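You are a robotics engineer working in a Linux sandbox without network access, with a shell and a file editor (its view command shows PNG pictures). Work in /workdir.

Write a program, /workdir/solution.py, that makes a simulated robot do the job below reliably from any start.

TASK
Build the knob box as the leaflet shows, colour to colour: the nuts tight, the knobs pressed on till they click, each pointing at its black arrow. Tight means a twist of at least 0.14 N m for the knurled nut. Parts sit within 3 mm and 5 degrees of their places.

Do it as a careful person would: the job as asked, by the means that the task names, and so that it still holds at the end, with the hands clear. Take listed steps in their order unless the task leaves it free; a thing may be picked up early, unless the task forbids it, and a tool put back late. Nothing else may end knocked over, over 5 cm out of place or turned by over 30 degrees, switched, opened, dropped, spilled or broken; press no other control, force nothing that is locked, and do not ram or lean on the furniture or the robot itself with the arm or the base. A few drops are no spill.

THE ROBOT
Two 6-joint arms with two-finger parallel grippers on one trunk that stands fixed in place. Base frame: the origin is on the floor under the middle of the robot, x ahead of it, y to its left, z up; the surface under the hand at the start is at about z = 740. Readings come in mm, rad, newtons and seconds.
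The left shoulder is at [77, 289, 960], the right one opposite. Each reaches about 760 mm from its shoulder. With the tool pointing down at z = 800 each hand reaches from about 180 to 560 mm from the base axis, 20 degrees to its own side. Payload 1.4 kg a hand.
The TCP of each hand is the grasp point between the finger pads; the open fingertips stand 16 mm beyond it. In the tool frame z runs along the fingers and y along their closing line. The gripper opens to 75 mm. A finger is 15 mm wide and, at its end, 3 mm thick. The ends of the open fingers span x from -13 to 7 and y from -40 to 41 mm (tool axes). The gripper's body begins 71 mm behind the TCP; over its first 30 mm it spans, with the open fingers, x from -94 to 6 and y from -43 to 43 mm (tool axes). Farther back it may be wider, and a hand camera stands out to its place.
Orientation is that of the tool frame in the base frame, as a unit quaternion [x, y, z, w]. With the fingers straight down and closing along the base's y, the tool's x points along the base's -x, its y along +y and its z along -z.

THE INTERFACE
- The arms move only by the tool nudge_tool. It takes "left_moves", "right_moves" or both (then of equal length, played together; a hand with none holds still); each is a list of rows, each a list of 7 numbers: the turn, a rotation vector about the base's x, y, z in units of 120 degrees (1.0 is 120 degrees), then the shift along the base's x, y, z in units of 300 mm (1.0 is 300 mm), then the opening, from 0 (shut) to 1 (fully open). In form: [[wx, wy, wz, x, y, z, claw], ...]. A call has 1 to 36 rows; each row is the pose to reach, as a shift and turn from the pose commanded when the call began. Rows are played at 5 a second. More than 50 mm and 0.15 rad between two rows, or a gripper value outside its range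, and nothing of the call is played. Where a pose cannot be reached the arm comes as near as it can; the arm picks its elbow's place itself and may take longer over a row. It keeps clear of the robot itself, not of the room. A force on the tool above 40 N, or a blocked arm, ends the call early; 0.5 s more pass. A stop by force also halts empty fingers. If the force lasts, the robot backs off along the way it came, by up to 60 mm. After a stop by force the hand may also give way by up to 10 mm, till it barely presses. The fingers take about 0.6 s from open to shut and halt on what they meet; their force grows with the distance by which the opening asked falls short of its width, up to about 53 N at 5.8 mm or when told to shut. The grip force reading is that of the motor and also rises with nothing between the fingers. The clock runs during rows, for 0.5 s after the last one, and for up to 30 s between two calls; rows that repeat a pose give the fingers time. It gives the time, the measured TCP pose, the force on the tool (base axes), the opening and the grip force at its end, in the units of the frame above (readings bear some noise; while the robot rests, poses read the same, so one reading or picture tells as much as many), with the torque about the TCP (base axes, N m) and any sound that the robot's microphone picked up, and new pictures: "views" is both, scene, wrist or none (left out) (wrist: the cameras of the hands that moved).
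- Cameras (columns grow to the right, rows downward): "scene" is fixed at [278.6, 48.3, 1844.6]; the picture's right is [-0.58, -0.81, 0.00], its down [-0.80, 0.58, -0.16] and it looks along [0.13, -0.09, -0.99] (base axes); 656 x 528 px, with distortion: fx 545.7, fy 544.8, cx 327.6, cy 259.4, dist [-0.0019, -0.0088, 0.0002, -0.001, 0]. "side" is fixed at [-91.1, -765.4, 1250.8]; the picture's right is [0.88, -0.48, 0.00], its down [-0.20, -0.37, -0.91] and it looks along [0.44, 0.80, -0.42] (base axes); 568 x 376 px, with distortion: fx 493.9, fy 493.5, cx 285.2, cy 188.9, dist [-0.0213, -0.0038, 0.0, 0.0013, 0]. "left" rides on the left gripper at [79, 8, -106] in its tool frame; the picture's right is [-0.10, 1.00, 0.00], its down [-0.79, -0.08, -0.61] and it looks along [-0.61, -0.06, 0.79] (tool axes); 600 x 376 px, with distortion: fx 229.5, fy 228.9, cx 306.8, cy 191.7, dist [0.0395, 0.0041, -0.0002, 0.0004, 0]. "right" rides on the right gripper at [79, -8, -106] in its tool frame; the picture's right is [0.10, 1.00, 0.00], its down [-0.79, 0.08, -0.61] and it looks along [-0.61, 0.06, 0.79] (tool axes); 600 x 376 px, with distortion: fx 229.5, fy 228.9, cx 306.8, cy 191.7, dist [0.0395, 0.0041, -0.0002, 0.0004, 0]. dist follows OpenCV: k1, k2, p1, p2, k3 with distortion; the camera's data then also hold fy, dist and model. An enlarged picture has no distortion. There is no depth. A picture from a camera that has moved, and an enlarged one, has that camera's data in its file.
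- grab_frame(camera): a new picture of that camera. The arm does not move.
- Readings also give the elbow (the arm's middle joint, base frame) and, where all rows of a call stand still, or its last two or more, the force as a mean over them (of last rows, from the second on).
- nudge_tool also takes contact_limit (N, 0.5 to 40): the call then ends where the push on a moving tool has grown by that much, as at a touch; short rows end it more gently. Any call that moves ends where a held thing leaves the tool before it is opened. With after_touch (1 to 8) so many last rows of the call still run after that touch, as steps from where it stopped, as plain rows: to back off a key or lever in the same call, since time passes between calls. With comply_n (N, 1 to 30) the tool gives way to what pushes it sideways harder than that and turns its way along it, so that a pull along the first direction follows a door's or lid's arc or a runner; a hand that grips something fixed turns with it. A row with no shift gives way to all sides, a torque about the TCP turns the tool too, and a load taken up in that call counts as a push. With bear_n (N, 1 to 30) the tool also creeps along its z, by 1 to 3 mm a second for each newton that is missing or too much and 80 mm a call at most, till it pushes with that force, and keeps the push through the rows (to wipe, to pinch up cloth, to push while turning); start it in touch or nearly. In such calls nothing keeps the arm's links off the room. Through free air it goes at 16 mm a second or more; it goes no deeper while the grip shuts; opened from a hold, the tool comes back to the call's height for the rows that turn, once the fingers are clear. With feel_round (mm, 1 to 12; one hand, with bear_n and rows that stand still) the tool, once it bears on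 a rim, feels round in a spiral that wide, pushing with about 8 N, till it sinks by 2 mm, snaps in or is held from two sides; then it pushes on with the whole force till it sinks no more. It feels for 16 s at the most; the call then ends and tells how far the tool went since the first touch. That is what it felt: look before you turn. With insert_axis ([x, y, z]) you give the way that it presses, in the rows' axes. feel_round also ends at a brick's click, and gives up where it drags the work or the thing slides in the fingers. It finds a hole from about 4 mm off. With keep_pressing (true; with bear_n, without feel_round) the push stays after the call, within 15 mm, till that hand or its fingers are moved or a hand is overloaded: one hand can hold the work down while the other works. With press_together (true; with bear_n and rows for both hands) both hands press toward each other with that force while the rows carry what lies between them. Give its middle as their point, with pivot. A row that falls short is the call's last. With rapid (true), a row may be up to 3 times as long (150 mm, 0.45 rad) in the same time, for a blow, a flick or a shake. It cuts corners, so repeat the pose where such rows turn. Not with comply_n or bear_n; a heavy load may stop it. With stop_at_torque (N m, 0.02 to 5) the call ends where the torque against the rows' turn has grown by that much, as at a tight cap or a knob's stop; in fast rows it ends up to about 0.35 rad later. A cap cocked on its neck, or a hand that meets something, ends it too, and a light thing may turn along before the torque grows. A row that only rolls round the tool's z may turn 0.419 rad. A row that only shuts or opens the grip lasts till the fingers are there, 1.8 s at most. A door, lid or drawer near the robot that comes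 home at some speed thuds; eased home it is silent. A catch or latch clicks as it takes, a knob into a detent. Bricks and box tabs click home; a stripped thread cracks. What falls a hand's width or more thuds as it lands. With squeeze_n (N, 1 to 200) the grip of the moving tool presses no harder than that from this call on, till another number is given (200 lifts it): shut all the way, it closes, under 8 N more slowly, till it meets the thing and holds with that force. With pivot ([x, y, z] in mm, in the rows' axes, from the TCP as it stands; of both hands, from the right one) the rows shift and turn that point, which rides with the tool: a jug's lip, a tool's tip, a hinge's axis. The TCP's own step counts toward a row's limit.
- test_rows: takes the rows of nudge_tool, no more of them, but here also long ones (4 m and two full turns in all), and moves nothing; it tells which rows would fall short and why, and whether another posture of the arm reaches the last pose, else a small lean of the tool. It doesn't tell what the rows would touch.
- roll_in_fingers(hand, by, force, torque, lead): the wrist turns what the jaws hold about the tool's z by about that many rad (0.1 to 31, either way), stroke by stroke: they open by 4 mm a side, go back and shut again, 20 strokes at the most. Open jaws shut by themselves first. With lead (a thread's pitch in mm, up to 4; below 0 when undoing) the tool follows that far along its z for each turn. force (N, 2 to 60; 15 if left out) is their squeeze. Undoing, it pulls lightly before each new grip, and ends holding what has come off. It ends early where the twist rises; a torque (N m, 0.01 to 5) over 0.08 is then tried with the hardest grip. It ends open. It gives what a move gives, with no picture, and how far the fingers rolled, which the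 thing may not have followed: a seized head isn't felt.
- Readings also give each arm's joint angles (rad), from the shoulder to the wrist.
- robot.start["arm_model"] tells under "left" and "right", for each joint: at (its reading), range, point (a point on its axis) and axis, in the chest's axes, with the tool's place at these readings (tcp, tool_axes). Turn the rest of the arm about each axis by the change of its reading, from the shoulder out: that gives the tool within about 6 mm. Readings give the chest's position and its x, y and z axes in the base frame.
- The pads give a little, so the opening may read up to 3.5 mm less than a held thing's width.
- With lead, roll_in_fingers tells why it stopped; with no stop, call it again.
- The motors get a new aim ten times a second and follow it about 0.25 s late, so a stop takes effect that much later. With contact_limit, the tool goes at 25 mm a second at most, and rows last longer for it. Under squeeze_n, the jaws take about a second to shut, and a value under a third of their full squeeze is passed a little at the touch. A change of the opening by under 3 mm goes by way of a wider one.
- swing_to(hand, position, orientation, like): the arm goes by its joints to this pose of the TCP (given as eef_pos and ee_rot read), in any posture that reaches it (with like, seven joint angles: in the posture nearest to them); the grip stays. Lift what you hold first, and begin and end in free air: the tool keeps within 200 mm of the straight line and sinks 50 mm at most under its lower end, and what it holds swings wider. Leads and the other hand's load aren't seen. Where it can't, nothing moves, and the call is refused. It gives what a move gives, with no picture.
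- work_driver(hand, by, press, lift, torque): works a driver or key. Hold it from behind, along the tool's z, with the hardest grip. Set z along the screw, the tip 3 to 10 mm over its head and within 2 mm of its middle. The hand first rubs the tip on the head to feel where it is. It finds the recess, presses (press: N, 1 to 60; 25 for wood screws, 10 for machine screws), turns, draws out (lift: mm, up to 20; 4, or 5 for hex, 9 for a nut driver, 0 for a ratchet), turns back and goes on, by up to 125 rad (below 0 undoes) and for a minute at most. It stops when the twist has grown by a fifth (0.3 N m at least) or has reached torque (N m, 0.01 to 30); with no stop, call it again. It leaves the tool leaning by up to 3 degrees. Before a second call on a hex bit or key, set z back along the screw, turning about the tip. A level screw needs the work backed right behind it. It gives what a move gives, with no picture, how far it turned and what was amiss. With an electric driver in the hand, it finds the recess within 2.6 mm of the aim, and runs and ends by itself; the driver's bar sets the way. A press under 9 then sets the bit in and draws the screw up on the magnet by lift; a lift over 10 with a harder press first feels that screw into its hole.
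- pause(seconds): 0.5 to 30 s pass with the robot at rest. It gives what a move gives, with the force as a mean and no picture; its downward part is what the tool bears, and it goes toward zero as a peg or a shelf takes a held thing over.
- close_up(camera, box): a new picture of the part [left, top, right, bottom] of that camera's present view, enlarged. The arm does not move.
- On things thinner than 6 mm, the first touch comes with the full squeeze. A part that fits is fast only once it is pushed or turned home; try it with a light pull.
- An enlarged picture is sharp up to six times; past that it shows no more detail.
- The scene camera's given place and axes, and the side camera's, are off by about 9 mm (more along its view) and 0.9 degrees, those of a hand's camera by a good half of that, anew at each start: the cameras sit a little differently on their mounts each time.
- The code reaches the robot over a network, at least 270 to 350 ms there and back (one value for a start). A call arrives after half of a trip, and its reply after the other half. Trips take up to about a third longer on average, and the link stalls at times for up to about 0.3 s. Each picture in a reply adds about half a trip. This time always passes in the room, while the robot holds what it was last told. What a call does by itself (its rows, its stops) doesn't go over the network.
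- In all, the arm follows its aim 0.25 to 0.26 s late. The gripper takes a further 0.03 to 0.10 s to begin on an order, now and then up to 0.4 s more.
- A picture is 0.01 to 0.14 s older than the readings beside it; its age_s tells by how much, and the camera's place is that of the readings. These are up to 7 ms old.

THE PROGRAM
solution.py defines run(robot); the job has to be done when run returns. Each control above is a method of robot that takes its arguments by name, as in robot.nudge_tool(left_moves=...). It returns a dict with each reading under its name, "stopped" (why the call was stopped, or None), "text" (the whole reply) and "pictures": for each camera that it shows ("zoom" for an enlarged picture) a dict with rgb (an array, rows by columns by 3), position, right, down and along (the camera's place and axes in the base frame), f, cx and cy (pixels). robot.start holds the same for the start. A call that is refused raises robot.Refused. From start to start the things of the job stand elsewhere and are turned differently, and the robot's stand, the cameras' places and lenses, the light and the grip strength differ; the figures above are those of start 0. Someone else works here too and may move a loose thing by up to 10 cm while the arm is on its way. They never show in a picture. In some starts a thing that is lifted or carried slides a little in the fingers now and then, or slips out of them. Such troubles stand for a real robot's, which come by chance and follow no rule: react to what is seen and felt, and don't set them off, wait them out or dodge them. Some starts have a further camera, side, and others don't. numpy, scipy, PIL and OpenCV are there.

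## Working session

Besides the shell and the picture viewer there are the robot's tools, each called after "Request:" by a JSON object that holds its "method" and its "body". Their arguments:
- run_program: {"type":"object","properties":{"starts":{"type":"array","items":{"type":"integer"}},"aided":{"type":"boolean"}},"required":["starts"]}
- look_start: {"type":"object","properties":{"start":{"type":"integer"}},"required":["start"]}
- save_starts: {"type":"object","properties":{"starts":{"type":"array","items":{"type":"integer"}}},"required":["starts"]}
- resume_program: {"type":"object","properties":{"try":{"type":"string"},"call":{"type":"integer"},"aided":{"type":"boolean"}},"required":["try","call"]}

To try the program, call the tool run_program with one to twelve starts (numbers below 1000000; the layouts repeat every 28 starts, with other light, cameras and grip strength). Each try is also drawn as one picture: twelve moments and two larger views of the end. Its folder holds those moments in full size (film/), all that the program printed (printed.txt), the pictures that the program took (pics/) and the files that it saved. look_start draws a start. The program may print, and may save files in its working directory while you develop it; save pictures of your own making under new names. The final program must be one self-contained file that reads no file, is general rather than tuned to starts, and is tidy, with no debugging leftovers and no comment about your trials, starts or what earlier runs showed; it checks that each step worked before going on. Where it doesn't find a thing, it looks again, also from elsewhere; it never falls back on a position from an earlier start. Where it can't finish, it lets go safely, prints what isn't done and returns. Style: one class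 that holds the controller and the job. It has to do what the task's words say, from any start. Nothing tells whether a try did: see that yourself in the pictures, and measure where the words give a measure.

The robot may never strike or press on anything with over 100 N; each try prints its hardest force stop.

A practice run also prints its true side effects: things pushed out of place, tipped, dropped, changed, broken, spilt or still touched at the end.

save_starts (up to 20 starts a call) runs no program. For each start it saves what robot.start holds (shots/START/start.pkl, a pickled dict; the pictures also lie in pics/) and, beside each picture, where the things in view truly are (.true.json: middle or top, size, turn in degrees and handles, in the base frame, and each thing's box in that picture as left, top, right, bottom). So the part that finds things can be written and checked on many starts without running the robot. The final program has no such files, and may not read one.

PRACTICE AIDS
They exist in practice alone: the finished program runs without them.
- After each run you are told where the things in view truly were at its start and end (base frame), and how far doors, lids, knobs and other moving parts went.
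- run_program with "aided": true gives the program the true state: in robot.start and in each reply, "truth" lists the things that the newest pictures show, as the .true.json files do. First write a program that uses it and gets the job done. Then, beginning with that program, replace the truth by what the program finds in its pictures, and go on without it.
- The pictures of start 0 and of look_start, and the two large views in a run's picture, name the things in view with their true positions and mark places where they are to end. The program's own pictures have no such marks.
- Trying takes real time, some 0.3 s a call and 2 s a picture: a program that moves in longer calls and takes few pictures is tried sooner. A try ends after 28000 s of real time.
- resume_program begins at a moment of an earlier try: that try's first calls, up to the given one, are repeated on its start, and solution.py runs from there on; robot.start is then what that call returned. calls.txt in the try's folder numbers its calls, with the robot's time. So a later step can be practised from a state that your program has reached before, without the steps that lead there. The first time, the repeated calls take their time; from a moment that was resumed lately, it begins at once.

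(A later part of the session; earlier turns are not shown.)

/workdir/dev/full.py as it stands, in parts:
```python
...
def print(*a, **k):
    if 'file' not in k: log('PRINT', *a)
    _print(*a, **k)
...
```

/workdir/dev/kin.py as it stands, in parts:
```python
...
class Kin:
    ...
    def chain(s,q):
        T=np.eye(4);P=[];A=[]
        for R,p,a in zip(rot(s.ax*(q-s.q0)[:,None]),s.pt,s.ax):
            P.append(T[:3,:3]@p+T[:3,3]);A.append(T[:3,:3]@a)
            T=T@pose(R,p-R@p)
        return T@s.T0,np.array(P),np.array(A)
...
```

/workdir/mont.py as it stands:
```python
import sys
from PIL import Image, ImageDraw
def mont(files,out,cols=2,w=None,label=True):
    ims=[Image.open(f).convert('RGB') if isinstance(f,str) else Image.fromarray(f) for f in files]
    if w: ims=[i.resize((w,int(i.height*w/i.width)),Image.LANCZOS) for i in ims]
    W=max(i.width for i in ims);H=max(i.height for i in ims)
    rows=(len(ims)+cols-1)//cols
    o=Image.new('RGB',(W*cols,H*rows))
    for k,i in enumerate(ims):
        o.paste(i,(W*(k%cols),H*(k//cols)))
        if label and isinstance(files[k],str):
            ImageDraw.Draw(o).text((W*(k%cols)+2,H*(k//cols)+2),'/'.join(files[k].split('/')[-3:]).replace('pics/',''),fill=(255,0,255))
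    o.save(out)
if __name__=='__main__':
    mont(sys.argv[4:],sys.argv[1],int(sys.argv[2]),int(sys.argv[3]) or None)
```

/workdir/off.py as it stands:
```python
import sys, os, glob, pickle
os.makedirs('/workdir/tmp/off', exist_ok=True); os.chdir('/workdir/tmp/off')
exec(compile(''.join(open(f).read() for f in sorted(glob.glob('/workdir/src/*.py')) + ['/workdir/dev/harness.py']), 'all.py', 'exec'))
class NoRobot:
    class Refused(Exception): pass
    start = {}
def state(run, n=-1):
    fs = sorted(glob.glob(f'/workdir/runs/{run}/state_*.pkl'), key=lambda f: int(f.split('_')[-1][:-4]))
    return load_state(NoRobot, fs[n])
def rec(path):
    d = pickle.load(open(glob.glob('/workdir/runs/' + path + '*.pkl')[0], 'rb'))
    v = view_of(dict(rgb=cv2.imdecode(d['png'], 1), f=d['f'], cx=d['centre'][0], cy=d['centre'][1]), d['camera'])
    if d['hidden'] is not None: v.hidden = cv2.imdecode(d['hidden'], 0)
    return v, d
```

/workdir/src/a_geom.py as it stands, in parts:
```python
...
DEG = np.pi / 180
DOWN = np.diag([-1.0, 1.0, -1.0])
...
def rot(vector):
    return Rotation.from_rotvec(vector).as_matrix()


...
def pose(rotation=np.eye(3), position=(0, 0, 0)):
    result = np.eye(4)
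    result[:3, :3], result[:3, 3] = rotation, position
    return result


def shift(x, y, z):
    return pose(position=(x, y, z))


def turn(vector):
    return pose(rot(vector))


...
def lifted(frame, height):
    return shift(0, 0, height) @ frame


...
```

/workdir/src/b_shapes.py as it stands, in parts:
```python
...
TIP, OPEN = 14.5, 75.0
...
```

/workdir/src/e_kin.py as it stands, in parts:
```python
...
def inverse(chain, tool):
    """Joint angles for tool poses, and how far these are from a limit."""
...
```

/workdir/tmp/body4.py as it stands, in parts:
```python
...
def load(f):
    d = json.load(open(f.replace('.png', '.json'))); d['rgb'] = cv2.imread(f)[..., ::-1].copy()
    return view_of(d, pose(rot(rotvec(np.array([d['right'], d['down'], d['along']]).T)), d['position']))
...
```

```bash
cd /workdir && ./lg 025_start13 260 | sed -n '/STEP mount panel/,/STEP mount red nut/p' | head -70; python3 - <<'E'
import pickle
s=pickle.load(open('shots/0/start.pkl','rb'))
m=s['arm_model']['left']
for k,v in m.items(): print(k,v)
E
```

```text
[271 479] STEP mount panel
[271 479] site_case 
[271 479] fit_in panel
[271 479] pick panel 
[271 479] plan panel right lean 50 w 58 final True [338.4 -7.4 765.1] yaw-90.6 tilt0.0
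[272 486] travel left [210. 330. 960.] miss [-1.1 -0.5 0.2 -0. 0.6 0.2]
[273 490] travel right [597.9 -37.4 811.2] miss [-0.7 -0.1 -1.1 0. 0.2 0.1]
[274 490] find 0274_158 panel s0.87 m0.87 n488 d [-2.6 0.8 -1.5 -0.2 -0.4 -0.] [595.9 12.7 755.5] yaw-89.8 tilt0.5 0.4s
[274 490] ERR plan no hand can get at the panel
[274 490] PRINT Mishap: no hand can get at the panel
[274 490] withdraw 
[275 497] travel right [210. -330. 960.] miss [0.5 -0.6 -0.8 -0. 0.2 -0.2]
[275 497] survey 
[305 523] travel left [246. 150. 960.] miss [0.8 0. 2.6 0.2 -0.9 -0.1]
[306 525] travel right [246. -150. 960.] miss [1.4 0.9 0.9 0.5 -0. -0.1]
[333 525] SURVEY case 339 -5 y-90 t0; panel 597 11 y-90 t0; red nut 615 -303 y0 t3; yellow nut 457 262 y-111 t50; green nut 630 -316 y0 t1; blue nut 568 290 y-0 t1; red knob 588 -242 y-99 t0; yellow knob 506 -157 y174 t0; green knob 493 -251 y-110 t11; blue kn
[333 525] site_case 
[333 525] fit_in panel
[333 525] pick panel 
[333 525] plan panel right lean 50 w 58 final True [339.2 -5.3 763.6] yaw-90.3 tilt0.5
[334 551] travel left [210. 330. 960.] miss [-0.3 -1.7 -0.3 -0.5 0.5 0.]
[335 556] travel right [596.1 -38.7 811.3] miss [0.5 0.9 1.5 0.3 0.2 0.3]
[336 556] find 0336_243 panel s0.88 m0.86 n490 d [-0.3 1.5 -1.4 -0.2 -0.5 -0.1] [596.5 12.1 755.6] yaw-90.0 tilt0.5 0.4s
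[336 556] plan panel right lean 50 w 58 final True [339.2 -5.3 763.6] yaw-90.3 tilt0.5
[338 562] settle [0.3 -0.4 -0.1 -0.1 0.1 -0.2]
[339 563] grip right (0, 30) 57.4 F [0. -0.6 1.5]
[339 563] watch left 
[340 566] travel left [318.4 163.4 909.2] miss [0.1 -1.9 0.9 -0.2 -0.4 -0.5]
[341 566] find 0341_244 case s0.75 m0.86 n1485 d [-1.4 1.7 -3.1 0.1 0.7 -0.3] [337.7 -3.7 737.5] yaw-90.5 tilt1.1 0.6s
[342 571] travel right [337.5 -54. 819.9] miss [4.8 3.5 6.4 1.2 -0.7 0.5]
[343 571] find 0343_245 panel s0.90 m0.91 n550 d [-0.5 1. -1.4 0.1 0.3 -0.] [334.2 -7.9 802.8] yaw-90.8 tilt1.9 0.4s
[357 587] lower [-3.8 -4.1 43.4] (-3.7 -4.8 z35.9 F0) (1.5 -0.1 z34.8 F-1) (2.5 1.2 z32.9 F-0) (-0.5 0.5 z29.0 F-1) (-0.6 0.1 z25.9 F0) (-0.8 0.3 z22.9 F-1) (-0.3 0.3 z20.1 F-0) (-0.5 0.2 z17.2 F0) (0.1 1.0 z14.1 F1) (-0.4 0.1 z10.8 F-1) (-0.1 0.2 z8.9 F1) (0.
[359 590] grip right (75.0,) 75.0 F [0.1 -0.3 0.5]
[361 591] find 0361_246 panel s0.89 m0.90 n496 d [-0.9 0.2 0.9 0.2 0.5 0.5] [337.2 -3.5 761.4] yaw-90.0 tilt0.5 0.4s
[361 591] SEAT panel True [-0.9 0.2 0.9 0.2 0.5 0.5] TRUE [0. 0. 0. 0.] tilt 0
[362 593] STATE mount panel real 827s cpu 115s
[362 593] STEP mount red nut
at [0.562, 0.30316, 0.0, 1.5146, 1.31441, 1.57237, 0.55606]
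range [[-2.58309, 3.01942], [-1.53589, 2.05949], [0.0, 0.0], [0.03491, 3.05433], [-1.53589, 1.53589], [0.03491, 3.10669], [-2.05949, 2.05949]]
point [[60.0, 300.0, -40.9], [76.9, 289.3, 0.0], [76.9, 289.3, 0.0], [143.6, 247.3, 252.0], [357.0, 112.9, 250.2], [391.1, 91.5, 176.6], [358.0, 112.4, 140.9]]
axis [[0.0, 0.0, -1.0], [0.5329, 0.8462, 0.0], [0.0, 0.0, 0.0], [0.5329, 0.8462, 0.0], [0.5329, 0.8462, 0.0], [0.8461, -0.5329, 0.0094], [-0.0088, 0.0037, 1.0]]
slides [False, False, False, False, False, False, False]
tcp [315.1, 112.2, 9.6]
tool_axes [[-0.9999, 0.006, -0.0088], [0.006, 1.0, -0.0036], [0.0088, -0.0037, -1.0]]
```

```bash
cd /workdir && export OMP_NUM_THREADS=1 OPENBLAS_NUM_THREADS=1 && cat > tmp/reach.py <<'E'
exec(open('/workdir/off.py').read())
def G(tilts, xs, leans):
    out=[]
    for az,x,lean,tilt in product((0,180),xs,leans,tilts):
        corner=np.clip(lean/20,-1,1)*6
        out.append(shift(x,0,-4.5)@turn(Z*az*DEG)@turn(X*tilt*DEG)@pose(DOWN)@turn(-Y*lean*DEG)@shift(-corner,0,-TIP))
    return np.array(out)
L=(0,10,20,27,34,40,45,50,-10,-20,-30)
sets={'now':G([0,3,-3],[0,14,-14,42,-42,56,-56,70,-70],L),'t5':G([5,-5],[0,42,-42,70,-70],L),'t5x42':G([5,-5],[0,42,-42],L),'t0x14':G([0],[0,14,-14],L),'t3x100':G([3,-3],[100,-100],L)}
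for run in ['025_start%d'%s for s in (1,2,7,8,11,13,14,15)]:
    b=state(run,3)
    print(run,[ (a.chain.foot-a.nominal.foot).round(0) for a in b.arms], [((a.nominal.at-a.chain.at)/DEG).round(1) for a in b.arms], b.panel.pose[:3,3], b.arms[0].nominal.foot)
    for name,g in sets.items():
        row=[]
        for y in (-35,15,65,115,165):
            best=0
            for x in range(500,720,2):
                T=pose(rot(-Z*np.pi/2),(x,y,757))@g
                if any((np.minimum(inverse(a.chain,T)[1],inverse(a.chain,lifted(T,70))[1])>0.06).any() for a in b.arms): best=x
            row.append(best)
        print('   ',name,row)
E
python3 tmp/reach.py
```

```text
025_start1 [array([-4.,  2., -2.]), array([ 8., -2., -2.])] [array([ 0.3,  0.3, -0.6,  1.4,  1.6,  4.4]), array([ 0.5,  0.5, -0.5,  3.2, -0.1, -2.3])] [539.3  66.9 757. ] [ 60.1 300.1 919.1]
    now [608, 604, 596, 596, 596]
    t5 [616, 612, 604, 604, 604]
    t5x42 [614, 608, 604, 604, 604]
    t0x14 [592, 584, 584, 586, 584]
    t3x100 [608, 608, 602, 590, 594]
025_start2 [array([ 4., -1.,  3.]), array([-1., -0.,  2.])] [array([ 0.1,  0.4,  0.5, -1.5, -0.7, -0.9]), array([-0.5,  0.6, -0. , -0.5,  0.5, -0.3])] [600.8 109.1 757. ] [ 59.9 300.  919.1]
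    now [600, 604, 604, 604, 604]
    t5 [608, 612, 612, 612, 612]
    t5x42 [606, 610, 612, 612, 612]
    t0x14 [584, 586, 592, 594, 592]
    t3x100 [602, 604, 602, 596, 602]
025_start7 [array([-32.,  -0.,   4.]), array([ 9., -0., -1.])] [array([-0. ,  0.6, -0.6, -6.2,  0.1,  1.1]), array([-1. ,  0.2,  0.4,  3.8, -1. ,  1.5])] [538.8  61.8 757. ] [ 59.9 299.9 918.9]
    now [610, 606, 598, 582, 568]
    t5 [618, 614, 606, 590, 576]
    t5x42 [616, 610, 598, 580, 576]
    t0x14 [594, 584, 570, 556, 556]
    t3x100 [608, 608, 604, 592, 576]
025_start8 [array([-10.,   3.,   6.]), array([-16.,   0.,   2.])] [array([ 0.3,  0.9,  0.2, -1.7,  1.6,  2.1]), array([ 0.6,  0.2,  0.1, -3.1,  1.6, -0.7])] [592.5 -32.  757. ] [ 60.  300.1 919.2]
    now [586, 590, 592, 592, 592]
    t5 [594, 598, 600, 600, 600]
    t5x42 [592, 596, 600, 600, 600]
    t0x14 [570, 572, 578, 580, 578]
    t3x100 [588, 592, 588, 584, 588]
025_start11 [array([-8., -3.,  3.]), array([-4., -3.,  1.])] [array([ 0.6,  0.2,  0.6, -1.2,  3.6,  0.1]), array([-0.1,  0.5,  0.1, -1.5, -1.8, -0.8])] [589.8  19.4 757. ] [ 59.9 300.  919.2]
    now [598, 594, 594, 594, 594]
    t5 [604, 602, 602, 602, 602]
    t5x42 [604, 598, 602, 602, 602]
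    t0x14 [580, 576, 582, 582, 580]
    t3x100 [596, 596, 590, 584, 592]
025_start13 [array([-4.,  2.,  1.]), array([ 7., -3.,  2.])] [array([-0.6,  0.5, -0.2, -1.6, -2.5,  2.1]), array([ 0.4,  0.3,  0.3,  0.7,  1. , -4.2])] [598.4  11.9 757. ] [ 59.8 300.2 919.3]
    now [608, 604, 596, 596, 596]
    t5 [616, 612, 604, 604, 604]
    t5x42 [614, 608, 604, 604, 604]
    t0x14 [592, 582, 584, 584, 584]
    t3x100 [606, 606, 600, 590, 594]
025_start14 [array([-4., -1., -1.]), array([ 3., -4.,  0.])] [array([-0.1,  0.1, -0.2,  0.1,  0.6,  3.9]), array([ 0.2,  1. , -0.2,  0.8,  0.3, -1.9])] [539.4 163.8 757. ] [ 60.2 300.  919. ]
    now [604, 600, 596, 596, 596]
    t5 [610, 608, 604, 604, 604]
    t5x42 [610, 602, 604, 604, 604]
    t0x14 [588, 578, 584, 584, 582]
    t3x100 [602, 602, 596, 588, 594]
025_start15 [array([ 5.,  4., -2.]), array([-9., -0.,  3.])] [array([ 0.2,  0.4, -0.3,  4. ,  1.1,  2.5]), array([ 1.1,  0.2,  0.3, -0.3,  2.9,  2.4])] [586.3  15.1 757. ] [ 60.1 299.8 919.2]
    now [598, 604, 604, 604, 604]
    t5 [606, 612, 612, 612, 612]
    t5x42 [600, 610, 612, 612, 612]
    t0x14 [576, 586, 592, 594, 592]
    t3x100 [602, 604, 602, 598, 602]
```

```bash
cd /workdir && for d in runs/0[012]*; do [ -f $d/log.txt ] && { n=$(grep -c "pick " $d/log.txt); echo "$d picks $n: $(grep -E "NOTE|SOUND" $d/log.txt | grep -v -E "torque grew|snap" | cut -c1-230 | head -8)"; }; done | grep -v "picks 0: $" | cut -c1-260 | tail -70
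```

```text
runs/011_start3 picks 3: 
runs/012_start3 picks 4: 
runs/013_start3 picks 1: 
runs/014_start3 picks 1: [202 448] NOTE roll_in_fingers ['fingers rolled: 1.065', 'strokes: 3', 'stopped: the twist at the wrist rose to the torque asked for']
[205 463] NOTE roll_in_fingers ['fingers rolled: 0.0', 'strokes: 2', 'stopped: the twist at the wrist rose to the torque asked for']
[208 477] NOTE roll_in_fingers ['fingers rolled: 0.0', 'strokes: 2', 'stopped: the twist at the wrist rose to the torque asked for']
[211 501] NOTE roll_in_fingers ['fingers rolled: 0.0', 'strokes: 1', 'stopped: the grip shut on nothing']
[214 569] NOTE roll_in_fingers ['fingers rolled: 3.299', 'strokes: 3']
runs/016_start3 picks 0: [259 587] NOTE nudge_tool ['stopped in row 27 (left hand): the held thing left the tool; the commanded pose is now the measured one']
runs/019_start3 picks 1: 
runs/021_start3 picks 4: 
runs/023_start0 picks 13: [139 274]    NOTE nudge_tool ["left hand out of reach, approached as far as the arm can: row 3 (row 3: the arm would meet the robot's body; short by 5.0 mm and 0.0 rad)"]
[140 275]     NOTE nudge_tool ["left hand out of reach, approached as far as the arm can: row 1 (row 1: the arm would meet the robot's body; short by 8.0 mm and 0.0 rad)"]
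[141 276]     NOTE nudge_tool ["left hand out of reach, approached as far as the arm can: row 1 (row 1: the arm would meet the robot's body; short by 8.0 mm and 0.0 rad)"]
[142 277]     NOTE nudge_tool ["left hand out of reach, approached as far as the arm can: row 1 (row 1: the arm would meet the robot's body; short by 8.0 mm and 0.0 rad)"]
[146 284]  NOTE nudge_tool ['left hand out of reach, approached as far as the arm can: row 3 (row 3: joint 4 at its end (1 is at the shoulder); short by 8.0 mm and 0.0 rad)']
[147 285]   NOTE nudge_tool ['left hand out of reach, approached as far as the arm can: row 1 (row 1: joint 4 at its end (1 is at the shoulder); short by 31.0 mm and 0.035 rad)']
[186 346]    NOTE nudge_tool ["left hand out of reach, approached as far as the arm can: row 3 (row 3: the arm would meet the robot's body; short by 6.0 mm and 0.017 rad)"]
[187 348]     NOTE nudge_tool ["left hand out of reach, approached as far as the arm can: row 1 (row 1: the arm would meet the robot's body; short by 8.0 mm and 0.0 rad)"]
runs/023_start2 picks 15: 
runs/023_start4 picks 13: [293 532]   NOTE nudge_tool ["left hand out of reach, approached as far as the arm can: row 1 (row 1: the arm would meet the robot's body; short by 3.0 mm and 0.0 rad)"]
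[294 533]   NOTE nudge_tool ["left hand out of reach, approached as far as the arm can: row 1 (row 1: the arm would meet the robot's body; short by 4.0 mm and 0.0 rad)"]
[295 534]   NOTE nudge_tool ["left hand out of reach, approached as far as the arm can: row 1 (row 1: the arm would meet the robot's body; short by 4.0 mm and 0.0 rad)"]
[296 536]   NOTE nudge_tool ["left hand out of reach, approached as far as the arm can: row 1 (row 1: the arm would meet the robot's body; short by 4.0 mm and 0.0 rad)"]
[297 537]   NOTE nudge_tool ["left hand out of reach, approached as far as the arm can: row 1 (row 1: the arm would meet the robot's body; short by 4.0 mm and 0.0 rad)"]
[298 538]   NOTE nudge_tool ["left hand out of reach, approached as far as the arm can: row 1 (row 1: the arm would meet the robot's body; short by 4.0 mm and 0.0 rad)"]
[308 555]   NOTE nudge_tool ["left hand out of reach, approached as far as the arm can: row 1 (row 1: the arm would meet the robot's body; short by 4.0 mm and 0.0 rad)"]
[309 556]   NOTE nudge_tool ["left hand out of reach, approached as far as the arm can: row 1 (row 1: the arm would meet the robot's body; short by 3.0 mm and 0.0 rad)"]
runs/023_start5 picks 7: 
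runs/023_start7 picks 24: [293 438]     NOTE nudge_tool ['stopped in row 9 (left hand): the held thing left the tool; the commanded pose is now the measured one']
[405 584]     NOTE nudge_tool ["left hand out of reach, approached as far as the arm can: row 15 (row 15: the arm would meet the robot's body; short by 13.0 mm and 0.017 rad)"]
[406 585]     NOTE swing_to ['stops so far: 1', "stopped (left hand): the arm was blocked (hand on the robot's body); the commanded pose is now the measured one"]
[408 588]    NOTE nudge_tool ['stops so far: 1']
[409 589]     NOTE nudge_tool ['stops so far: 1']
[410 590]     NOTE nudge_tool ['stops so far: 1']
[411 591]     NOTE nudge_tool ['stops so far: 1']
[412 592]     NOTE nudge_tool ["left hand out of reach, approached as far as the arm can: row 1 (row 1: the arm would meet the robot's body; short by 6.0 mm and 0.017 rad)", 'stops so far: 1']
runs/025_start1 picks 20: [389 636]   NOTE nudge_tool ['stopped in row 9 (left hand): the held thing left the tool; the commanded pose is now the measured one']
runs/025_start11 picks 12: 
runs/025_start13 picks 21: 
runs/025_start14 picks 21: 
runs/025_start15 picks 9: [258 451]  NOTE nudge_tool ['stopped in row 1 (left hand): the held thing left the tool; the commanded pose is now the measured one']
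runs/025_start2 picks 13: 
runs/025_start7 picks 19: [115 217]    NOTE nudge_tool ['stopped in row 5 (left hand): the held thing left the tool; the commanded pose is now the measured one']
[152 267]    NOTE nudge_tool ["left hand out of reach, approached as far as the arm can: row 16 (row 16: the arm would meet the robot's body; short by 5.0 mm and 0.14 rad)"]
runs/025_start8 picks 13: 
```

```bash
cd /workdir && ./lg 025_start15 250 | sed -n '/STEP mount blue pot/,$p' | grep -v "site_case\|withdraw\|survey $" | head -70
```

```text
[246 428] STEP mount blue pot
[246 428] fit_in blue pot
[246 428] pick blue pot 
[246 428] plan blue pot left lean 40 w 9 final False [250. 0. 740.] yaw0.0 tilt0.0
[248 433] travel left [668.5 116.4 827.4] miss [2. 0.2 -2. -0.1 -0.1 0.1]
[249 433] find 0249_161 blue pot s0.82 m1.03 n263 d [0.4 -0.4 -1.4 0.3 -0.9 0.1] [675.6 114. 747.7] yaw85.6 tilt0.7 0.4s
[249 433] plan blue pot left lean 40 w 9 final False [250. 0. 740.] yaw0.0 tilt0.0
[254 442] settle [1.7 0.6 -0.9 0.3 0. -0.]
[255 444] grip left (0, 30) 7.4 F [2.8 -0.7 0.8]
[255 444] put_down left 
[256 449] travel left [251.4 5.1 796.7] miss [2.3 -0.4 1.3 -0.3 -0. 0.4]
[257 449] find 0257_162 blue pot s0.20 m0.06 n153 d [-3. 7.2 5.8 -5.1 2.7 -3.8] [244.7 7.8 769.5] yaw-4.2 tilt5.5 0.2s
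[257 449] find 0257_163 blue pot s0.21 m0.08 n151 d [-11.9 -4.1 4.7 -5.1 12.7 -5.] [235.8 -3.5 768.3] yaw-5.4 tilt13.5 0.3s
[257 449] ERR put_down the blue pot is not seen in the fingers
[257 449] PRINT Mishap: the blue pot is not seen in the fingers
[258 451] NOTE nudge_tool ['stopped in row 1 (left hand): the held thing left the tool; the commanded pose is now the measured one']
[259 452] PRINT Mishap: stopped in row 1 (left hand): the held thing left the tool; the commanded pose is now the measured one
[261 458] travel left [210. 330. 960.] miss [0.5 0.9 -0.5 0.1 0.2 0.5]
[288 504] travel left [246. 150. 960.] miss [-1. -1.8 1. -0.5 0.1 -0.1]
[289 506] travel right [246. -150. 960.] miss [-0.9 0.4 0.1 0. 0.1 0.9]
[322 506] SURVEY case 333 15 y-90 t0; blue pot 248 27 y2 t110; panel 584 16 y-90 t1; red nut 552 -293 y0 t2; yellow nut 457 -274 y0 t2; green nut 430 350 y98 t91; blue nut 520 353 y-0 t2; red knob 533 -257 y173 t2; yellow knob 306 -239 y0 t2; green k
[322 506] relocate blue pot
[322 506] pick blue pot 
[322 506] plan blue pot right lean 110 w 9 final False [370. -260. 751.8] yaw-87.9 tilt90.0
[323 546] travel left [210. 330. 960.] miss [1.2 1.1 -1.1 0.2 0.1 -0.1]
[324 550] travel right [247.7 48. 803.1] miss [-1.1 0.1 -1.7 -0.3 0.3 0.3]
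[325 550] find 0325_283 blue pot s0.71 m0.85 n133 d [-1.3 -0.2 0.1 0.2 0.2 -0.1] [247.1 27.1 756.4] yaw2.2 tilt110.2 0.3s
[325 550] find 0325_284 blue pot s0.71 m0.85 n133 d [-1.3 -0.2 0.1 0.2 0.2 -0.1] [247.1 27.1 756.4] yaw2.2 tilt110.2 0.3s
[325 550] find 0325_285 blue pot s0.70 m0.85 n133 d [-0.6 -31.5 19.1 -132. -2. 1.2] [247.1 27.1 756.4] yaw2.2 tilt110.1 3.3s
[325 550] plan blue pot right lean 110 w 9 final False [370. -260. 751.8] yaw-87.8 tilt90.0
[327 559] settle [-1. -1.3 0.1 0.2 0. -0.]
[328 561] grip right (0, 30) 0.0 F [-0.7 -1.3 0.5]
[328 561] ERR pick the fingers shut to 0.0 mm on the blue pot
[328 561] PRINT Mishap: the fingers shut to 0.0 mm on the blue pot
[329 566] travel right [210. -330. 960.] miss [1.1 2.3 -0.1 0.5 0.3 0.6]
[358 612] travel left [246. 150. 960.] miss [0.6 -0.6 1.4 -0.1 -0. -0.2]
[359 615] travel right [246. -150. 960.] miss [0.6 -1.6 1.9 -0.1 -0.1 0.6]
[435 719] travel left [210. 330. 960.] miss [1.3 -0.3 -0.4 -0.3 -0.1 0.5]
[436 722] travel right [210. -330. 960.] miss [-0.8 2. -0. 0.5 0. 0.5]
[477 722] SURVEY case 332 15 y-90 t0; blue pot NONE; panel 584 16 y-90 t1; red nut 549 -290 y-0 t2; yellow nut 456 -272 y0 t2; green nut 430 350 y98 t91; blue nut 520 353 y-0 t2; red knob 533 -257 y173 t2; yellow knob 306 -239 y0 t2; green knob 358 -
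[477 722] watch right 
[478 799] travel right [310.8 -146.4 949.5] miss [0.2 0.6 1.5 0.4 -0.5 0.8]
[479 799] find 0479_466 case s0.77 m0.97 n1281 d [-1.2 0.4 -2.7 -0.2 0.8 0.2] [331.3 14.9 738.1] yaw-89.7 tilt0.6 0.5s
[480 799] find 0480_467 blue pot s0.32 m0.39 n201 d [-2.4 -3.8 -8.3 -2.3 2.9 -1.1] [332.5 -72.8 738.1] yaw-90.8 tilt3.7 0.2s
[480 799] find 0480_468 blue pot s0.32 m0.41 n218 d [-3.2 -3.1 -8.1 0.6 6. -3.4] [331.7 -72.2 738.2] yaw-93.1 tilt6.0 0.5s
[480 799] ERR sits_right the blue pot is not seen in its place
[480 799] PRINT Mishap: the blue pot is not seen in its place
[481 804] travel right [210. -330. 960.] miss [0.5 -0.6 -0.9 0.1 0.5 0.7]
[510 850] travel left [246. 150. 960.] miss [1.3 0.8 1.2 0.4 -0.1 -0.4]
[511 852] travel right [246. -150. 960.] miss [1.6 -0.4 0.5 0.1 0. 0.6]
[583 958] travel left [210. 330. 960.] miss [-1.3 0.3 -1.8 -0.3 -0.1 0.4]
[584 960] travel right [210. -330. 960.] miss [-0.4 2. -2. 0.4 0.5 0.6]
[632 960] SURVEY case 333 15 y-90 t0; blue pot NONE; panel 584 16 y-90 t1; red nut 553 -291 y0 t2; yellow nut 458 -272 y0 t2; green nut 430 350 y98 t91; blue nut 520 353 y-0 t1; red knob 533 -257 y173 t2; yellow knob 306 -239 y0 t2; green knob 358 -1
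[632 960] watch right 
[633 1037] travel right [218. -59.5 926.7] miss [0.4 -0.7 1.8 -0.3 -0.1 0.6]
[634 1037] find 0634_642 case s0.77 m0.94 n550 d [-0.2 0.6 -0.6 -0.2 0.8 0.1] [332.4 15.2 740.3] yaw-89.8 tilt0.6 0.5s
[635 1037] find 0635_643 blue pot s0.23 m0.30 n236 d [-8.2 -2.9 -0.1 -0.7 1.4 -0.4] [327.6 -71.8 748.4] yaw-90.3 tilt1.6 0.2s
[635 1037] find 0635_644 blue pot s0.21 m0.32 n252 d [-0.5 -4.3 1.9 -10.2 -16.5 -0.7] [335.3 -73.2 750.3] yaw-90.5 tilt19.4 0.4s
[635 1037] ERR sits_right the blue pot is not seen in its place
[635 1037] PRINT Mishap: the blue pot is not seen in its place
[636 1043] travel right [210. -330. 960.] miss [0.7 -1.3 -0.3 -0. 0.4 0.4]
[665 1087] travel left [246. 150. 960.] miss [-0.4 -0.8 0.5 0. -0.1 -0.1]
[666 1089] travel right [246. -150. 960.] miss [1.2 -3.4 -1.3 -0.5 -0.1 0.6]
[737 1189] travel left [210. 330. 960.] miss [0.1 0. 0.1 -0.3 0.2 -0.]
[738 1192] travel right [210. -330. 960.] miss [0.4 1.2 -2.9 0.4 0.4 0.2]
[788 1192] SURVEY case 333 15 y-90 t0; blue pot NONE; panel 584 16 y-90 t1; red nut 552 -292 y0 t2; yellow nut 458 -273 y0 t2; green nut 430 350 y98 t91; blue nut 520 353 y-0 t2; red knob 533 -257 y173 t2; yellow knob 306 -239 y0 t2; green knob 358 -
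[788 1192] watch right 
[789 1271] travel right [197.1 -58. 960.4] miss [0.5 1.8 0.1 -0.1 -0.3 0.6]
[790 1271] find 0790_818 case s0.77 m0.99 n535 d [0.1 -0.1 -1. -0.3 0.8 -0.] [332.7 14.5 739.7] yaw-89.9 tilt0.6 0.4s
[791 1271] find 0791_819 blue pot s0.27 m0.30 n240 d [-7.9 -2.6 0.8 -0.5 2.6 -0.2] [328. -72.1 749.] yaw-90.1 tilt2.6 0.2s
```

```bash
cd /workdir && python3 mont.py tmp/m.jpg 2 700 runs/025_start15/ov/0249_161.jpg runs/025_start15/ov/0257_162.jpg runs/025_start15/ov/0325_283.jpg $(ls runs/025_start14/ov/$(./lg 025_start14 | grep -B1 "ERR.*not seen in the fingers" | grep find | awk '{print $4}').jpg) && ./lg 025_start14 | grep -B8 -A12 "ERR.*not seen in the fingers" | cut -c1-220; ./lg 025_start7 | sed -n '/STEP prepare_case/,$p' | head -24 | cut -c1-240
```

```text
[250 468] settle [-1.4 -0. 0.7 -0.1 -0.3 0.]
[251 469] grip left (0, 30) 57.7 F [-2.9 0.8 0.7]
[251 469] watch right 
[252 472] travel right [329.7 -142.8 995.5] miss [1.3 -2.8 2. 0.4 -0. 0.1]
[253 472] find 0253_126 case s0.79 m0.99 n1608 d [-2.5 0.3 -5.2 -0.1 0.4 0.2] [338.6 1.8 735.2] yaw-89.6 tilt0.4 1.3s
[254 478] travel left [339. 16. 819.2] miss [2.8 0. 2.6 0.3 -0.6 -0.2]
[255 478] find 0255_127 panel s0.41 m0.50 n550 d [-2.8 -1.3 -3.1 -0.3 0.1 0.6] [335.4 0.1 805.7] yaw-88.9 tilt0.9 0.9s
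[255 478] find 0255_128 panel s0.41 m0.50 n550 d [-2.8 -1.3 -3.2 -0.3 0.1 0.6] [335.4 0.1 805.7] yaw-88.9 tilt0.9 2.2s
[255 478] ERR fit_in the panel is not seen in the fingers
[255 478] PRINT Mishap: the panel is not seen in the fingers
[255 478] withdraw 
[256 484] travel right [210. -330. 960.] miss [0.2 -0.2 -0.4 0.4 0.2 -0.3]
[258 489] travel left [536.1 179. 780.4] miss [2.3 -0.8 3.1 0.1 -0.4 0.3]
[263 495] lower [-2.3 0.8 11.9] (-2.9 1.6 z7.2 F-1) (-1.6 1.7 z1.2 F-1) (1.5 1.0 z0.9 F-1) (2.3 0.0 z0.3 F1) (2.9 1.7 z0.2 F5) rot [-0. 0.4 -0.1]
[265 497] grip left (75.0,) 74.5 F [0.1 -0.1 -0.4]
[267 503] travel left [210. 330. 960.] miss [0.4 2.1 -0.2 0.1 0.2 0.2]
[267 503] survey 
[292 527] travel left [246. 150. 960.] miss [1.3 0.2 2.8 0.1 -0.3 0.2]
[293 530] travel right [246. -150. 960.] miss [4.7 -1.6 0.5 -0.1 -0.6 -0.2]
[301 530] SURVEY case 339 2 y-90 t2; panel 540 165 y-87 t1; red nut 411 414 y-0 t2; yellow nut 437 -97 y0 t1; green nut 536 -127 y0 t1; blue nut 420 560 y-0 t2; red knob 554 -14 y55 t1; yellow knob 372 220 y-121 t2; gree
[301 530] site_case 
[68 138] STEP prepare_case 
[68 138] site_case 
[68 138] relocate red pot
[68 138] pick red pot 
[68 138] plan red pot left lean 0 w 9 final True [330. 220. 740.] yaw150.0 tilt0.0
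[69 141] travel left [356.5 139.3 817.9] miss [3.7 -0.4 1.2 -0.1 -0.4 0.1]
[70 141] find 0070_073 red pot s0.85 m1.06 n273 d [-1.9 -0.6 -1.3 -0.7 0.2 -0.1] [354.4 139.1 738.8] yaw131.3 tilt0.5 0.2s
[70 141] plan red pot left lean 0 w 9 final True [330. 220. 740.] yaw150.0 tilt0.0
[74 147] settle [-0.8 0.4 -0.8 0.1 0.4 0.2]
[75 149] grip left (0, 30) 7.3 F [-1.8 0.6 0.4]
[75 149] put_down left 
[76 153] travel left [329. 219.9 797.3] miss [1.7 -2.5 -0.5 -0.1 -0.2 -0.3]
[77 153] find 0077_074 red pot s0.84 m0.80 n156 d [0.1 -0.6 0.2 -0.7 0.3 0.5] [328.3 222. 765.7] yaw150.7 tilt0.8 0.1s
[80 157] lower [-1.2 1.5 3.] (-3.6 0.9 z-1.4 F3) (-3.2 1.1 z-1.4 F5) rot [-0.5 -0.8 0.1]
[82 159] grip left (25.3,) 25.4 F [0.2 0.3 -0.1]
[83 161] relocate yellow knob
[83 161] pick yellow knob 
[83 161] plan yellow knob right lean 0 w 24 final True [330. -220. 740.] yaw-150.0 tilt0.0
[84 164] travel left [210. 330. 960.] miss [1.8 1.8 -1.1 0. 0.2 -0.1]
[85 168] travel right [328.5 -36.6 805.1] miss [-0.1 -1.2 0.5 -0. 0.1 -0.]
[86 168] find 0086_075 yellow knob s0.79 m1.15 n202 d [-3.2 -1. 3.6 2.8 -1. -0.6] [325.1 -38.5 744.2] yaw-128.5 tilt0.1 0.1s
[86 168] find 0086_076 yellow knob s0.79 m1.14 n202 d [0. 0. -0. 0. -0.1 -0.] [325.1 -38.5 744.2] yaw-128.6 tilt0.2 0.0s
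[86 168] plan yellow knob right lean 0 w 24 final True [330. -220. 740.] yaw-150.0 tilt0.0
[90 174] settle [1.7 0.4 -0.3 -0.1 0.2 -0.5]
```

View /workdir/tmp/m.jpg

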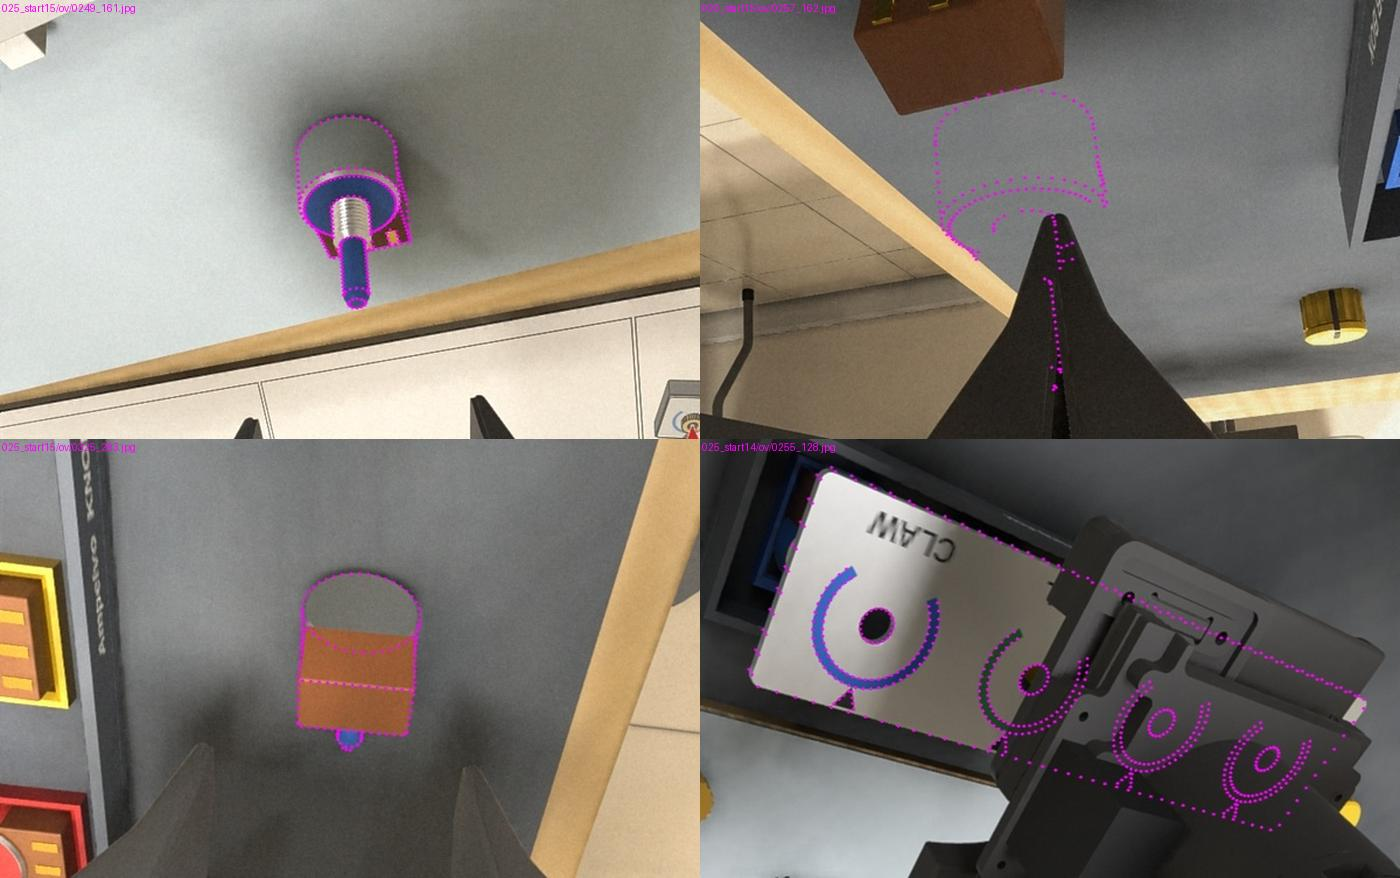

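```bash
cd /workdir && ./lg 025_start7 | sed -n '/relocate case/,$p' | head -24 | cut -c1-240; ./lg 025_start1 | grep -B7 -A3 "held thing left" | cut -c1-200; ./lg 023_start7 | grep -B7 -A3 "held thing left" | cut -c1-200
```

```text
[99 188] relocate case 
[99 188] pick case 
[99 188] plan case left lean 45 w 30 final True [345. 0. 740.] yaw-90.0 tilt0.0
[100 191] travel right [210. -330. 960.] miss [-0. 1.9 -0.7 0.3 -0.1 -0.]
[101 196] travel left [620.7 36.9 819.7] miss [0.6 -0.1 0.5 0. 0.2 -0.1]
[102 196] find 0102_079 case s0.82 m1.14 n773 d [2.7 -1.7 -1.1 0.1 0.3 0.2] [629.2 35. 748.5] yaw-90.8 tilt0.8 0.4s
[102 196] plan case left lean 45 w 30 final True [345. 0. 740.] yaw-90.0 tilt0.0
[110 207] lower [0.1 -0.9 1.4] (0.4 -1.2 z-0.7 F2) (0.2 -2.5 z-1.3 F1) (2.6 -3.6 z-1.9 F2) (3.4 -1.4 z-1.6 F2) (3.4 -2.0 z-1.6 F1) (3.3 -1.5 z-1.8 F3) (3.2 -1.2 z-2.3 F4) rot [0.4 1.6 -0.]
[111 208] grip left (0, 200) 30.8 F [-0.3 -0.4 4.7]
[111 208] put_down left 
[113 214] travel left [342.7 1.2 787.9] miss [22.3 -22.3 21.4 -3.8 -5.3 0.2]
[114 214] find 0114_080 case s0.48 m0.65 n301 d [0.2 -1.2 -3.7 -0.8 -1.6 8.5] [320.8 22.7 739.8] yaw-81.7 tilt4.8 0.3s
[114 214] find 0114_081 case s0.70 m0.58 n221 d [16.5 6.2 -16.6 -5.8 9.5 -4.2] [337.1 30. 726.9] yaw-95.0 tilt14.7 0.7s
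[115 217] NOTE nudge_tool ['stopped in row 5 (left hand): the held thing left the tool; the commanded pose is now the measured one']
[116 218] ERR put_down stopped in row 5 (left hand): the held thing left the tool; the commanded pose is now the measured one
[116 218] PRINT Mishap: stopped in row 5 (left hand): the held thing left the tool; the commanded pose is now the measured one
[116 218] withdraw 
[118 224] travel left [210. 330. 960.] miss [-0.1 0.5 -1.8 -0.3 0.1 -0.]
[118 224] survey 
[146 224] SURVEY case 321 27 y-89 t1; red pot 328 221 y151 t1; yellow pot 472 165 y-45 t0; green pot 402 330 y-144 t22; blue pot 608 219 y171 t0; panel 539 62 y-95 t1; red nut 442 -253 y-0 t1; yellow nut 460 341 y-0 t1; green nut 603 317 y0
[146 224] site_case 
[146 224] calibrate case 3
[147 224] find 0147_128 case s0.92 m1.19 n1024 d [-0.2 -0.2 -2. -0. 0. 0.] [320.6 27.1 739.] yaw-88.6 tilt0.5 0.6s
[148 252] travel left [272.6 61.8 903.7] miss [6.5 1. 3.4 0. -1. 0.5]
[380 617] plan red nut left lean 0 w 21 final True [336.4 82.2 763.4] yaw-29.8 tilt0.0
[381 620] travel right [210. -330. 960.] miss [-0.8 1. 0.5 -0.3 0.2 0.]
[383 626] travel left [408.3 316.7 810.7] miss [1.1 -0.1 2.3 -0.2 0. -0.1]
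[384 626] find 0384_319 red nut s0.76 m0.95 n156 d [2.3 -1.1 -0. -0.5 -0.4 -1.3] [410.9 315.8 749.2] yaw-1.3 tilt1.3 0.1s
[384 626] plan red nut left lean 0 w 21 final True [336.4 82.2 763.4] yaw-29.8 tilt0.0
[387 632] lower [-0.4 0.5 -0.8] (-0.5 0.1 z-2.1 F3) (-0.5 -0.6 z-2.4 F5) rot [-0. -0.2 0.2]
[388 634] grip left (0, 30) 19.5 F [-1. 0.4 4.6]
[389 636] NOTE nudge_tool ['stopped in row 9 (left hand): the held thing left the tool; the commanded pose is now the measured one']
[390 637] ERR travel stopped in row 9 (left hand): the held thing left the tool; the commanded pose is now the measured one
[390 637] PRINT Mishap: stopped in row 9 (left hand): the held thing left the tool; the commanded pose is now the measured one
[390 637] withdraw 
[392 641] travel left [210. 330. 960.] miss [-0.2 -0.3 -0.8 -0.4 0.2 0.2]
[392 641] survey 
--
[255 444] put_down left 
[256 449] travel left [251.4 5.1 796.7] miss [2.3 -0.4 1.3 -0.3 -0. 0.4]
[257 449] find 0257_162 blue pot s0.20 m0.06 n153 d [-3. 7.2 5.8 -5.1 2.7 -3.8] [244.7 7.8 769.5] yaw-4.2 tilt5.5 0.2s
[257 449] find 0257_163 blue pot s0.21 m0.08 n151 d [-11.9 -4.1 4.7 -5.1 12.7 -5.] [235.8 -3.5 768.3] yaw-5.4 tilt13.5 0.3s
[257 449] ERR put_down the blue pot is not seen in the fingers
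[257 449] PRINT Mishap: the blue pot is not seen in the fingers
[257 449] withdraw 
[258 451] NOTE nudge_tool ['stopped in row 1 (left hand): the held thing left the tool; the commanded pose is now the measured one']
[259 452] ERR withdraw stopped in row 1 (left hand): the held thing left the tool; the commanded pose is now the measured one
[259 452] PRINT Mishap: stopped in row 1 (left hand): the held thing left the tool; the commanded pose is now the measured one
[259 452] withdraw 
[261 458] travel left [210. 330. 960.] miss [0.5 0.9 -0.5 0.1 0.2 0.5]
[261 458] survey 
[289 429] travel left [632. 35.9 826.2] miss [-0.3 0.4 -0. 0.1 0.3 0.]
[290 429] find 0290_323 case s0.42 m0.70 n916 d [1.6 -2.9 -5.6 -1.5 0.5 -1.9] [637.8 5.1 749.9] yaw-96.8 tilt7.5 0.5s
[290 429] find 0290_324 case s0.78 m1.13 n830 d [4.3 -3.3 -5.2 -0.8 8.6 0.7] [640.5 4.6 750.2] yaw-94.3 tilt0.7 1.5s
[290 429] plan case left lean 45 idx 72 final True [310. -25. 740.] yaw-90.0 tilt0.0
[291 434] lower [0.7 0.6 1.4] rot [-0.2 0. 0.2]
[292 436] grip left (0,) 30.0 F [-0.9 0.2 0.8]
[292 436] put_down left 
[293 438] NOTE nudge_tool ['stopped in row 9 (left hand): the held thing left the tool; the commanded pose is now the measured one']
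[294 439] ERR travel stopped in row 9 (left hand): the held thing left the tool; the commanded pose is now the measured one
[294 439] PRINT Mishap: stopped in row 9 (left hand): the held thing left the tool; the commanded pose is now the measured one
[294 439] withdraw 
[295 440] grip left (0,) 0.0 F [-0.1 0.5 -0.2]
[297 443] grip left (18.0,) 18.1 F [-0.2 0.2 0.1]
```

```bash
cd /workdir && for s in 1 2 8 11 13 14 15; do echo == $s; ./lg 025_start$s | sed -n '/relocate case/,/calibrate case/p' | grep -E "plan|travel|lower|find|grip|settle" | cut -c1-200 | awk '/grip.*\(0/{p=1} p' | head -14; done; grep -h -o '"name": "[^"]*case[^}]*' shots/7/pics/*scene.true.json | head -2
```

```text
== 1
[133 227] grip left (0, 200) 60.0 F [0.5 0.2 2.5]
[134 235] travel left [345.1 0.4 787.] miss [6.8 -2.5 20.2 -0.6 -1.7 0.1]
[135 235] find 0135_156 case s0.82 m1.06 n773 d [-0. 0.1 0. -0.4 -0.2 0.1] [337.6 2.8 744.8] yaw-90.0 tilt1.5 0.4s
[139 241] lower [-5.1 1.9 -1.] (-4.3 1.6 z-0.6 F1) (-4.4 1.5 z-0.9 F2) (-4.1 1.5 z-1.1 F5) rot [-0.5 -1.5 -0.1]
[141 243] grip left (75.0,) 75.0 F [0.7 -0.9 -0.1]
[124 176] plan case right lean 10 w 60 final True [345. 0. 740.] yaw-90.0 tilt0.0
[125 179] travel left [210. 330. 960.] miss [1.1 -1.1 -0.5 -0.6 0.1 0.2]
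[126 183] travel right [400.7 52.4 815.8] miss [-0.1 0.6 -0.1 -0. 0.3 -0.]
[127 183] find 0127_138 case s0.80 m1.09 n715 d [-0.4 0.7 -2.8 0.3 -0.6 0.2] [400.7 52.7 744.7] yaw158.6 tilt2.8 0.4s
[127 183] plan case right lean 10 w 60 final True [345. 0. 740.] yaw-90.0 tilt0.0
[128 186] settle [0.2 0.2 0.4 -0.2 0.1 0.1]
[129 188] grip right (0, 200) 59.8 F [1.7 2.4 1.8]
[130 194] travel right [345.3 0.5 786.7] miss [10.9 8.2 19.6 1.7 -2.5 -0.3]
[131 194] find 0131_139 case s0.78 m1.05 n724 d [0.4 -0.4 0.6 2.5 -0.1 -0.2] [333.6 -9.2 746.1] yaw-89.9 tilt2.5 0.5s
== 2
[87 156] grip right (0, 200) 59.8 F [-3.1 -2.4 1.4]
[88 161] travel right [345. 0.4 788.6] miss [10.5 7.6 19.1 1.5 -2.3 -0.7]
[89 161] find 0089_087 case s0.84 m1.05 n783 d [-0.1 -0.3 -0.3 2.4 0.3 -0.3] [333.5 -8.5 745.6] yaw-89.5 tilt2.7 0.4s
[92 165] lower [-10.7 -8.8 0.3] (-10.6 -8.3 z0.2 F3) (-10.6 -8.2 z-0.4 F4) rot [2.2 -2.2 -0.1]
[94 168] grip right (75.0,) 74.8 F [-0.6 -0.4 0.3]
== 8
[119 209] grip left (0, 200) 59.9 F [-2.1 0.3 0.8]
[120 214] travel left [345.4 -1. 787.2] miss [7.5 -0.4 18.7 -0.1 -1.9 0.2]
[121 214] find 0121_129 case s0.77 m1.05 n729 d [0.4 0.5 0.1 -2.2 -0.4 0.1] [337.1 0.9 746.4] yaw-90.1 tilt2.6 0.3s
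[124 218] lower [-7.3 -0.3 2.8] (-6.4 0.5 z2.4 F2) (-6.4 0.1 z2.4 F4) rot [-0.5 -1.7 0.2]
[126 221] grip left (75.0,) 74.9 F [-0.6 0.6 0.2]
== 11
[129 188] grip right (0, 200) 59.8 F [1.7 2.4 1.8]
[130 194] travel right [345.3 0.5 786.7] miss [10.9 8.2 19.6 1.7 -2.5 -0.3]
[131 194] find 0131_139 case s0.78 m1.05 n724 d [0.4 -0.4 0.6 2.5 -0.1 -0.2] [333.6 -9.2 746.1] yaw-89.9 tilt2.5 0.5s
[134 198] lower [-11.1 -10.8 1.2] (-11.0 -10.4 z1.4 F1) (-11.3 -10.1 z0.8 F5) rot [2.6 -2.2 -0.4]
[136 201] grip right (75.0,) 74.8 F [-0.1 0.2 -0.4]
== 13
[107 182] grip left (0, 200) 59.8 F [1.2 -0.3 1.5]
[108 187] travel left [325.3 -0.4 786.2] miss [4.7 -5.2 17.1 -1.4 -0.6 -0.1]
[109 187] find 0109_124 case s0.80 m1.06 n781 d [0. -0.5 -0.1 0.3 -0.2 0.1] [320.1 5.2 747.8] yaw-179.8 tilt1.7 0.2s
[113 192] lower [-2.9 3.6 1.] (-2.9 3.5 z0.7 F2) (-2.6 3.3 z0.7 F3) (-2.0 3.8 z0.1 F4) rot [-1. -1.3 -0.2]
[115 195] grip left (75.0,) 75.0 F [-1.1 1.2 0.2]
[116 196] plan case right lean 0 w 60 final True [345. 0. 740.] yaw-90.0 tilt0.0
[117 201] travel left [210. 330. 960.] miss [0. -0.7 -0.6 -0.7 0.4 0.3]
[118 205] travel right [325. 0. 807.5] miss [1.8 -1.2 -0.5 -0.4 -0.3 0.]
[119 205] find 0119_125 case s0.86 m1.17 n800 d [-3.8 7. 0.1 -0.3 -0. 0.6] [321.2 7. 740.1] yaw-179.4 tilt0.3 0.5s
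[119 205] plan case right lean 0 w 60 final True [345. 0. 740.] yaw-90.0 tilt0.0
[123 211] settle [-0. 1.2 -1. -0.3 0.1 -0.2]
[124 213] grip right (0, 200) 60.1 F [-1.4 -1.1 0.5]
[125 218] travel right [345. 0.6 786.2] miss [6.2 3.6 18.6 0.5 -1.2 -0.2]
[126 218] find 0126_126 case s0.84 m1.07 n739 d [0.2 0.1 0.3 -0.1 -0.1 -0.] [338.5 -3.7 746.7] yaw-89.8 tilt1.3 0.4s
== 14
[101 194] grip left (0, 200) 30.7 F [2.5 -1.4 4.7]
[103 203] travel left [285.7 -0.2 790.2] miss [0. -8. 17. -2.5 0.6 0.9]
[104 203] find 0104_094 case s0.63 m0.99 n604 d [-2.4 -1.8 -1. -2.4 5.6 -0.1] [282.8 7.3 747.] yaw-61.1 tilt5.0 0.3s
[108 208] lower [-1.2 5.9 0.1] (-1.0 5.5 z-0.0 F1) (-1.2 5.2 z0.0 F3) (-1.1 5.2 z-0.2 F5) rot [-1.5 0.1 0.4]
[110 211] grip left (48.7,) 48.7 F [0.3 -0. 0.1]
[111 212] plan case left lean 0 w 60 final True [345. 0. 740.] yaw-90.0 tilt0.0
[113 219] travel left [285. 0. 807.5] miss [0.4 -0.9 1.1 -0.1 0.1 -0.2]
[114 219] find 0114_095 case s0.79 m1.16 n754 d [-0.1 6.9 -0. 0.1 -0. -1.2] [284.9 6.9 740.] yaw-61.2 tilt0.1 0.4s
[114 219] plan case left lean 0 w 60 final True [345. 0. 740.] yaw-90.0 tilt0.0
[119 227] settle [-0.1 0.9 -1. 0.2 -0.2 0.]
[120 229] grip left (0, 200) 60.0 F [-0.3 2.2 0.6]
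[121 232] travel left [345.2 0.9 786.5] miss [7.6 -2.4 18.9 -0.3 -1.9 0.1]
[122 232] find 0122_096 case s0.78 m1.08 n735 d [0.2 -0.2 0.1 0.2 -0.2 0.] [336.9 2.3 746.2] yaw-90.0 tilt1.8 0.4s
[125 237] lower [-5.8 1.3 0.5] (-5.8 1.1 z0.4 F2) (-5.5 1.1 z0.4 F5) rot [-0.3 -1.5 0.]
== 15
[142 236] grip left (0, 200) 59.9 F [0.4 0.7 2.2]
[143 239] travel left [345.2 25.4 788.8] miss [10.2 -11.2 17.8 -2.6 -2.1 -0.1]
[144 239] find 0144_136 case s0.77 m1.01 n868 d [-0. -0.5 -0.3 -0.3 0.2 -0.1] [333.9 11.8 745.8] yaw-90.0 tilt3.3 0.6s
[146 243] lower [-10.1 11.7 0.2] (-9.9 11.6 z-0.1 F4) rot [-2.6 -2.3 -0.]
[148 246] grip left (75.0,) 74.9 F [-0.8 0.8 -0.]
"name": "knob box case", "centre": [629.0, 41.0, 761.0], "size": [228.0, 60.0, 23.0], "yaw": -91.0, "tilt": 0, "foot_top_z": [749.0, 772.0], "box": [182, 152, 225, 293]
```

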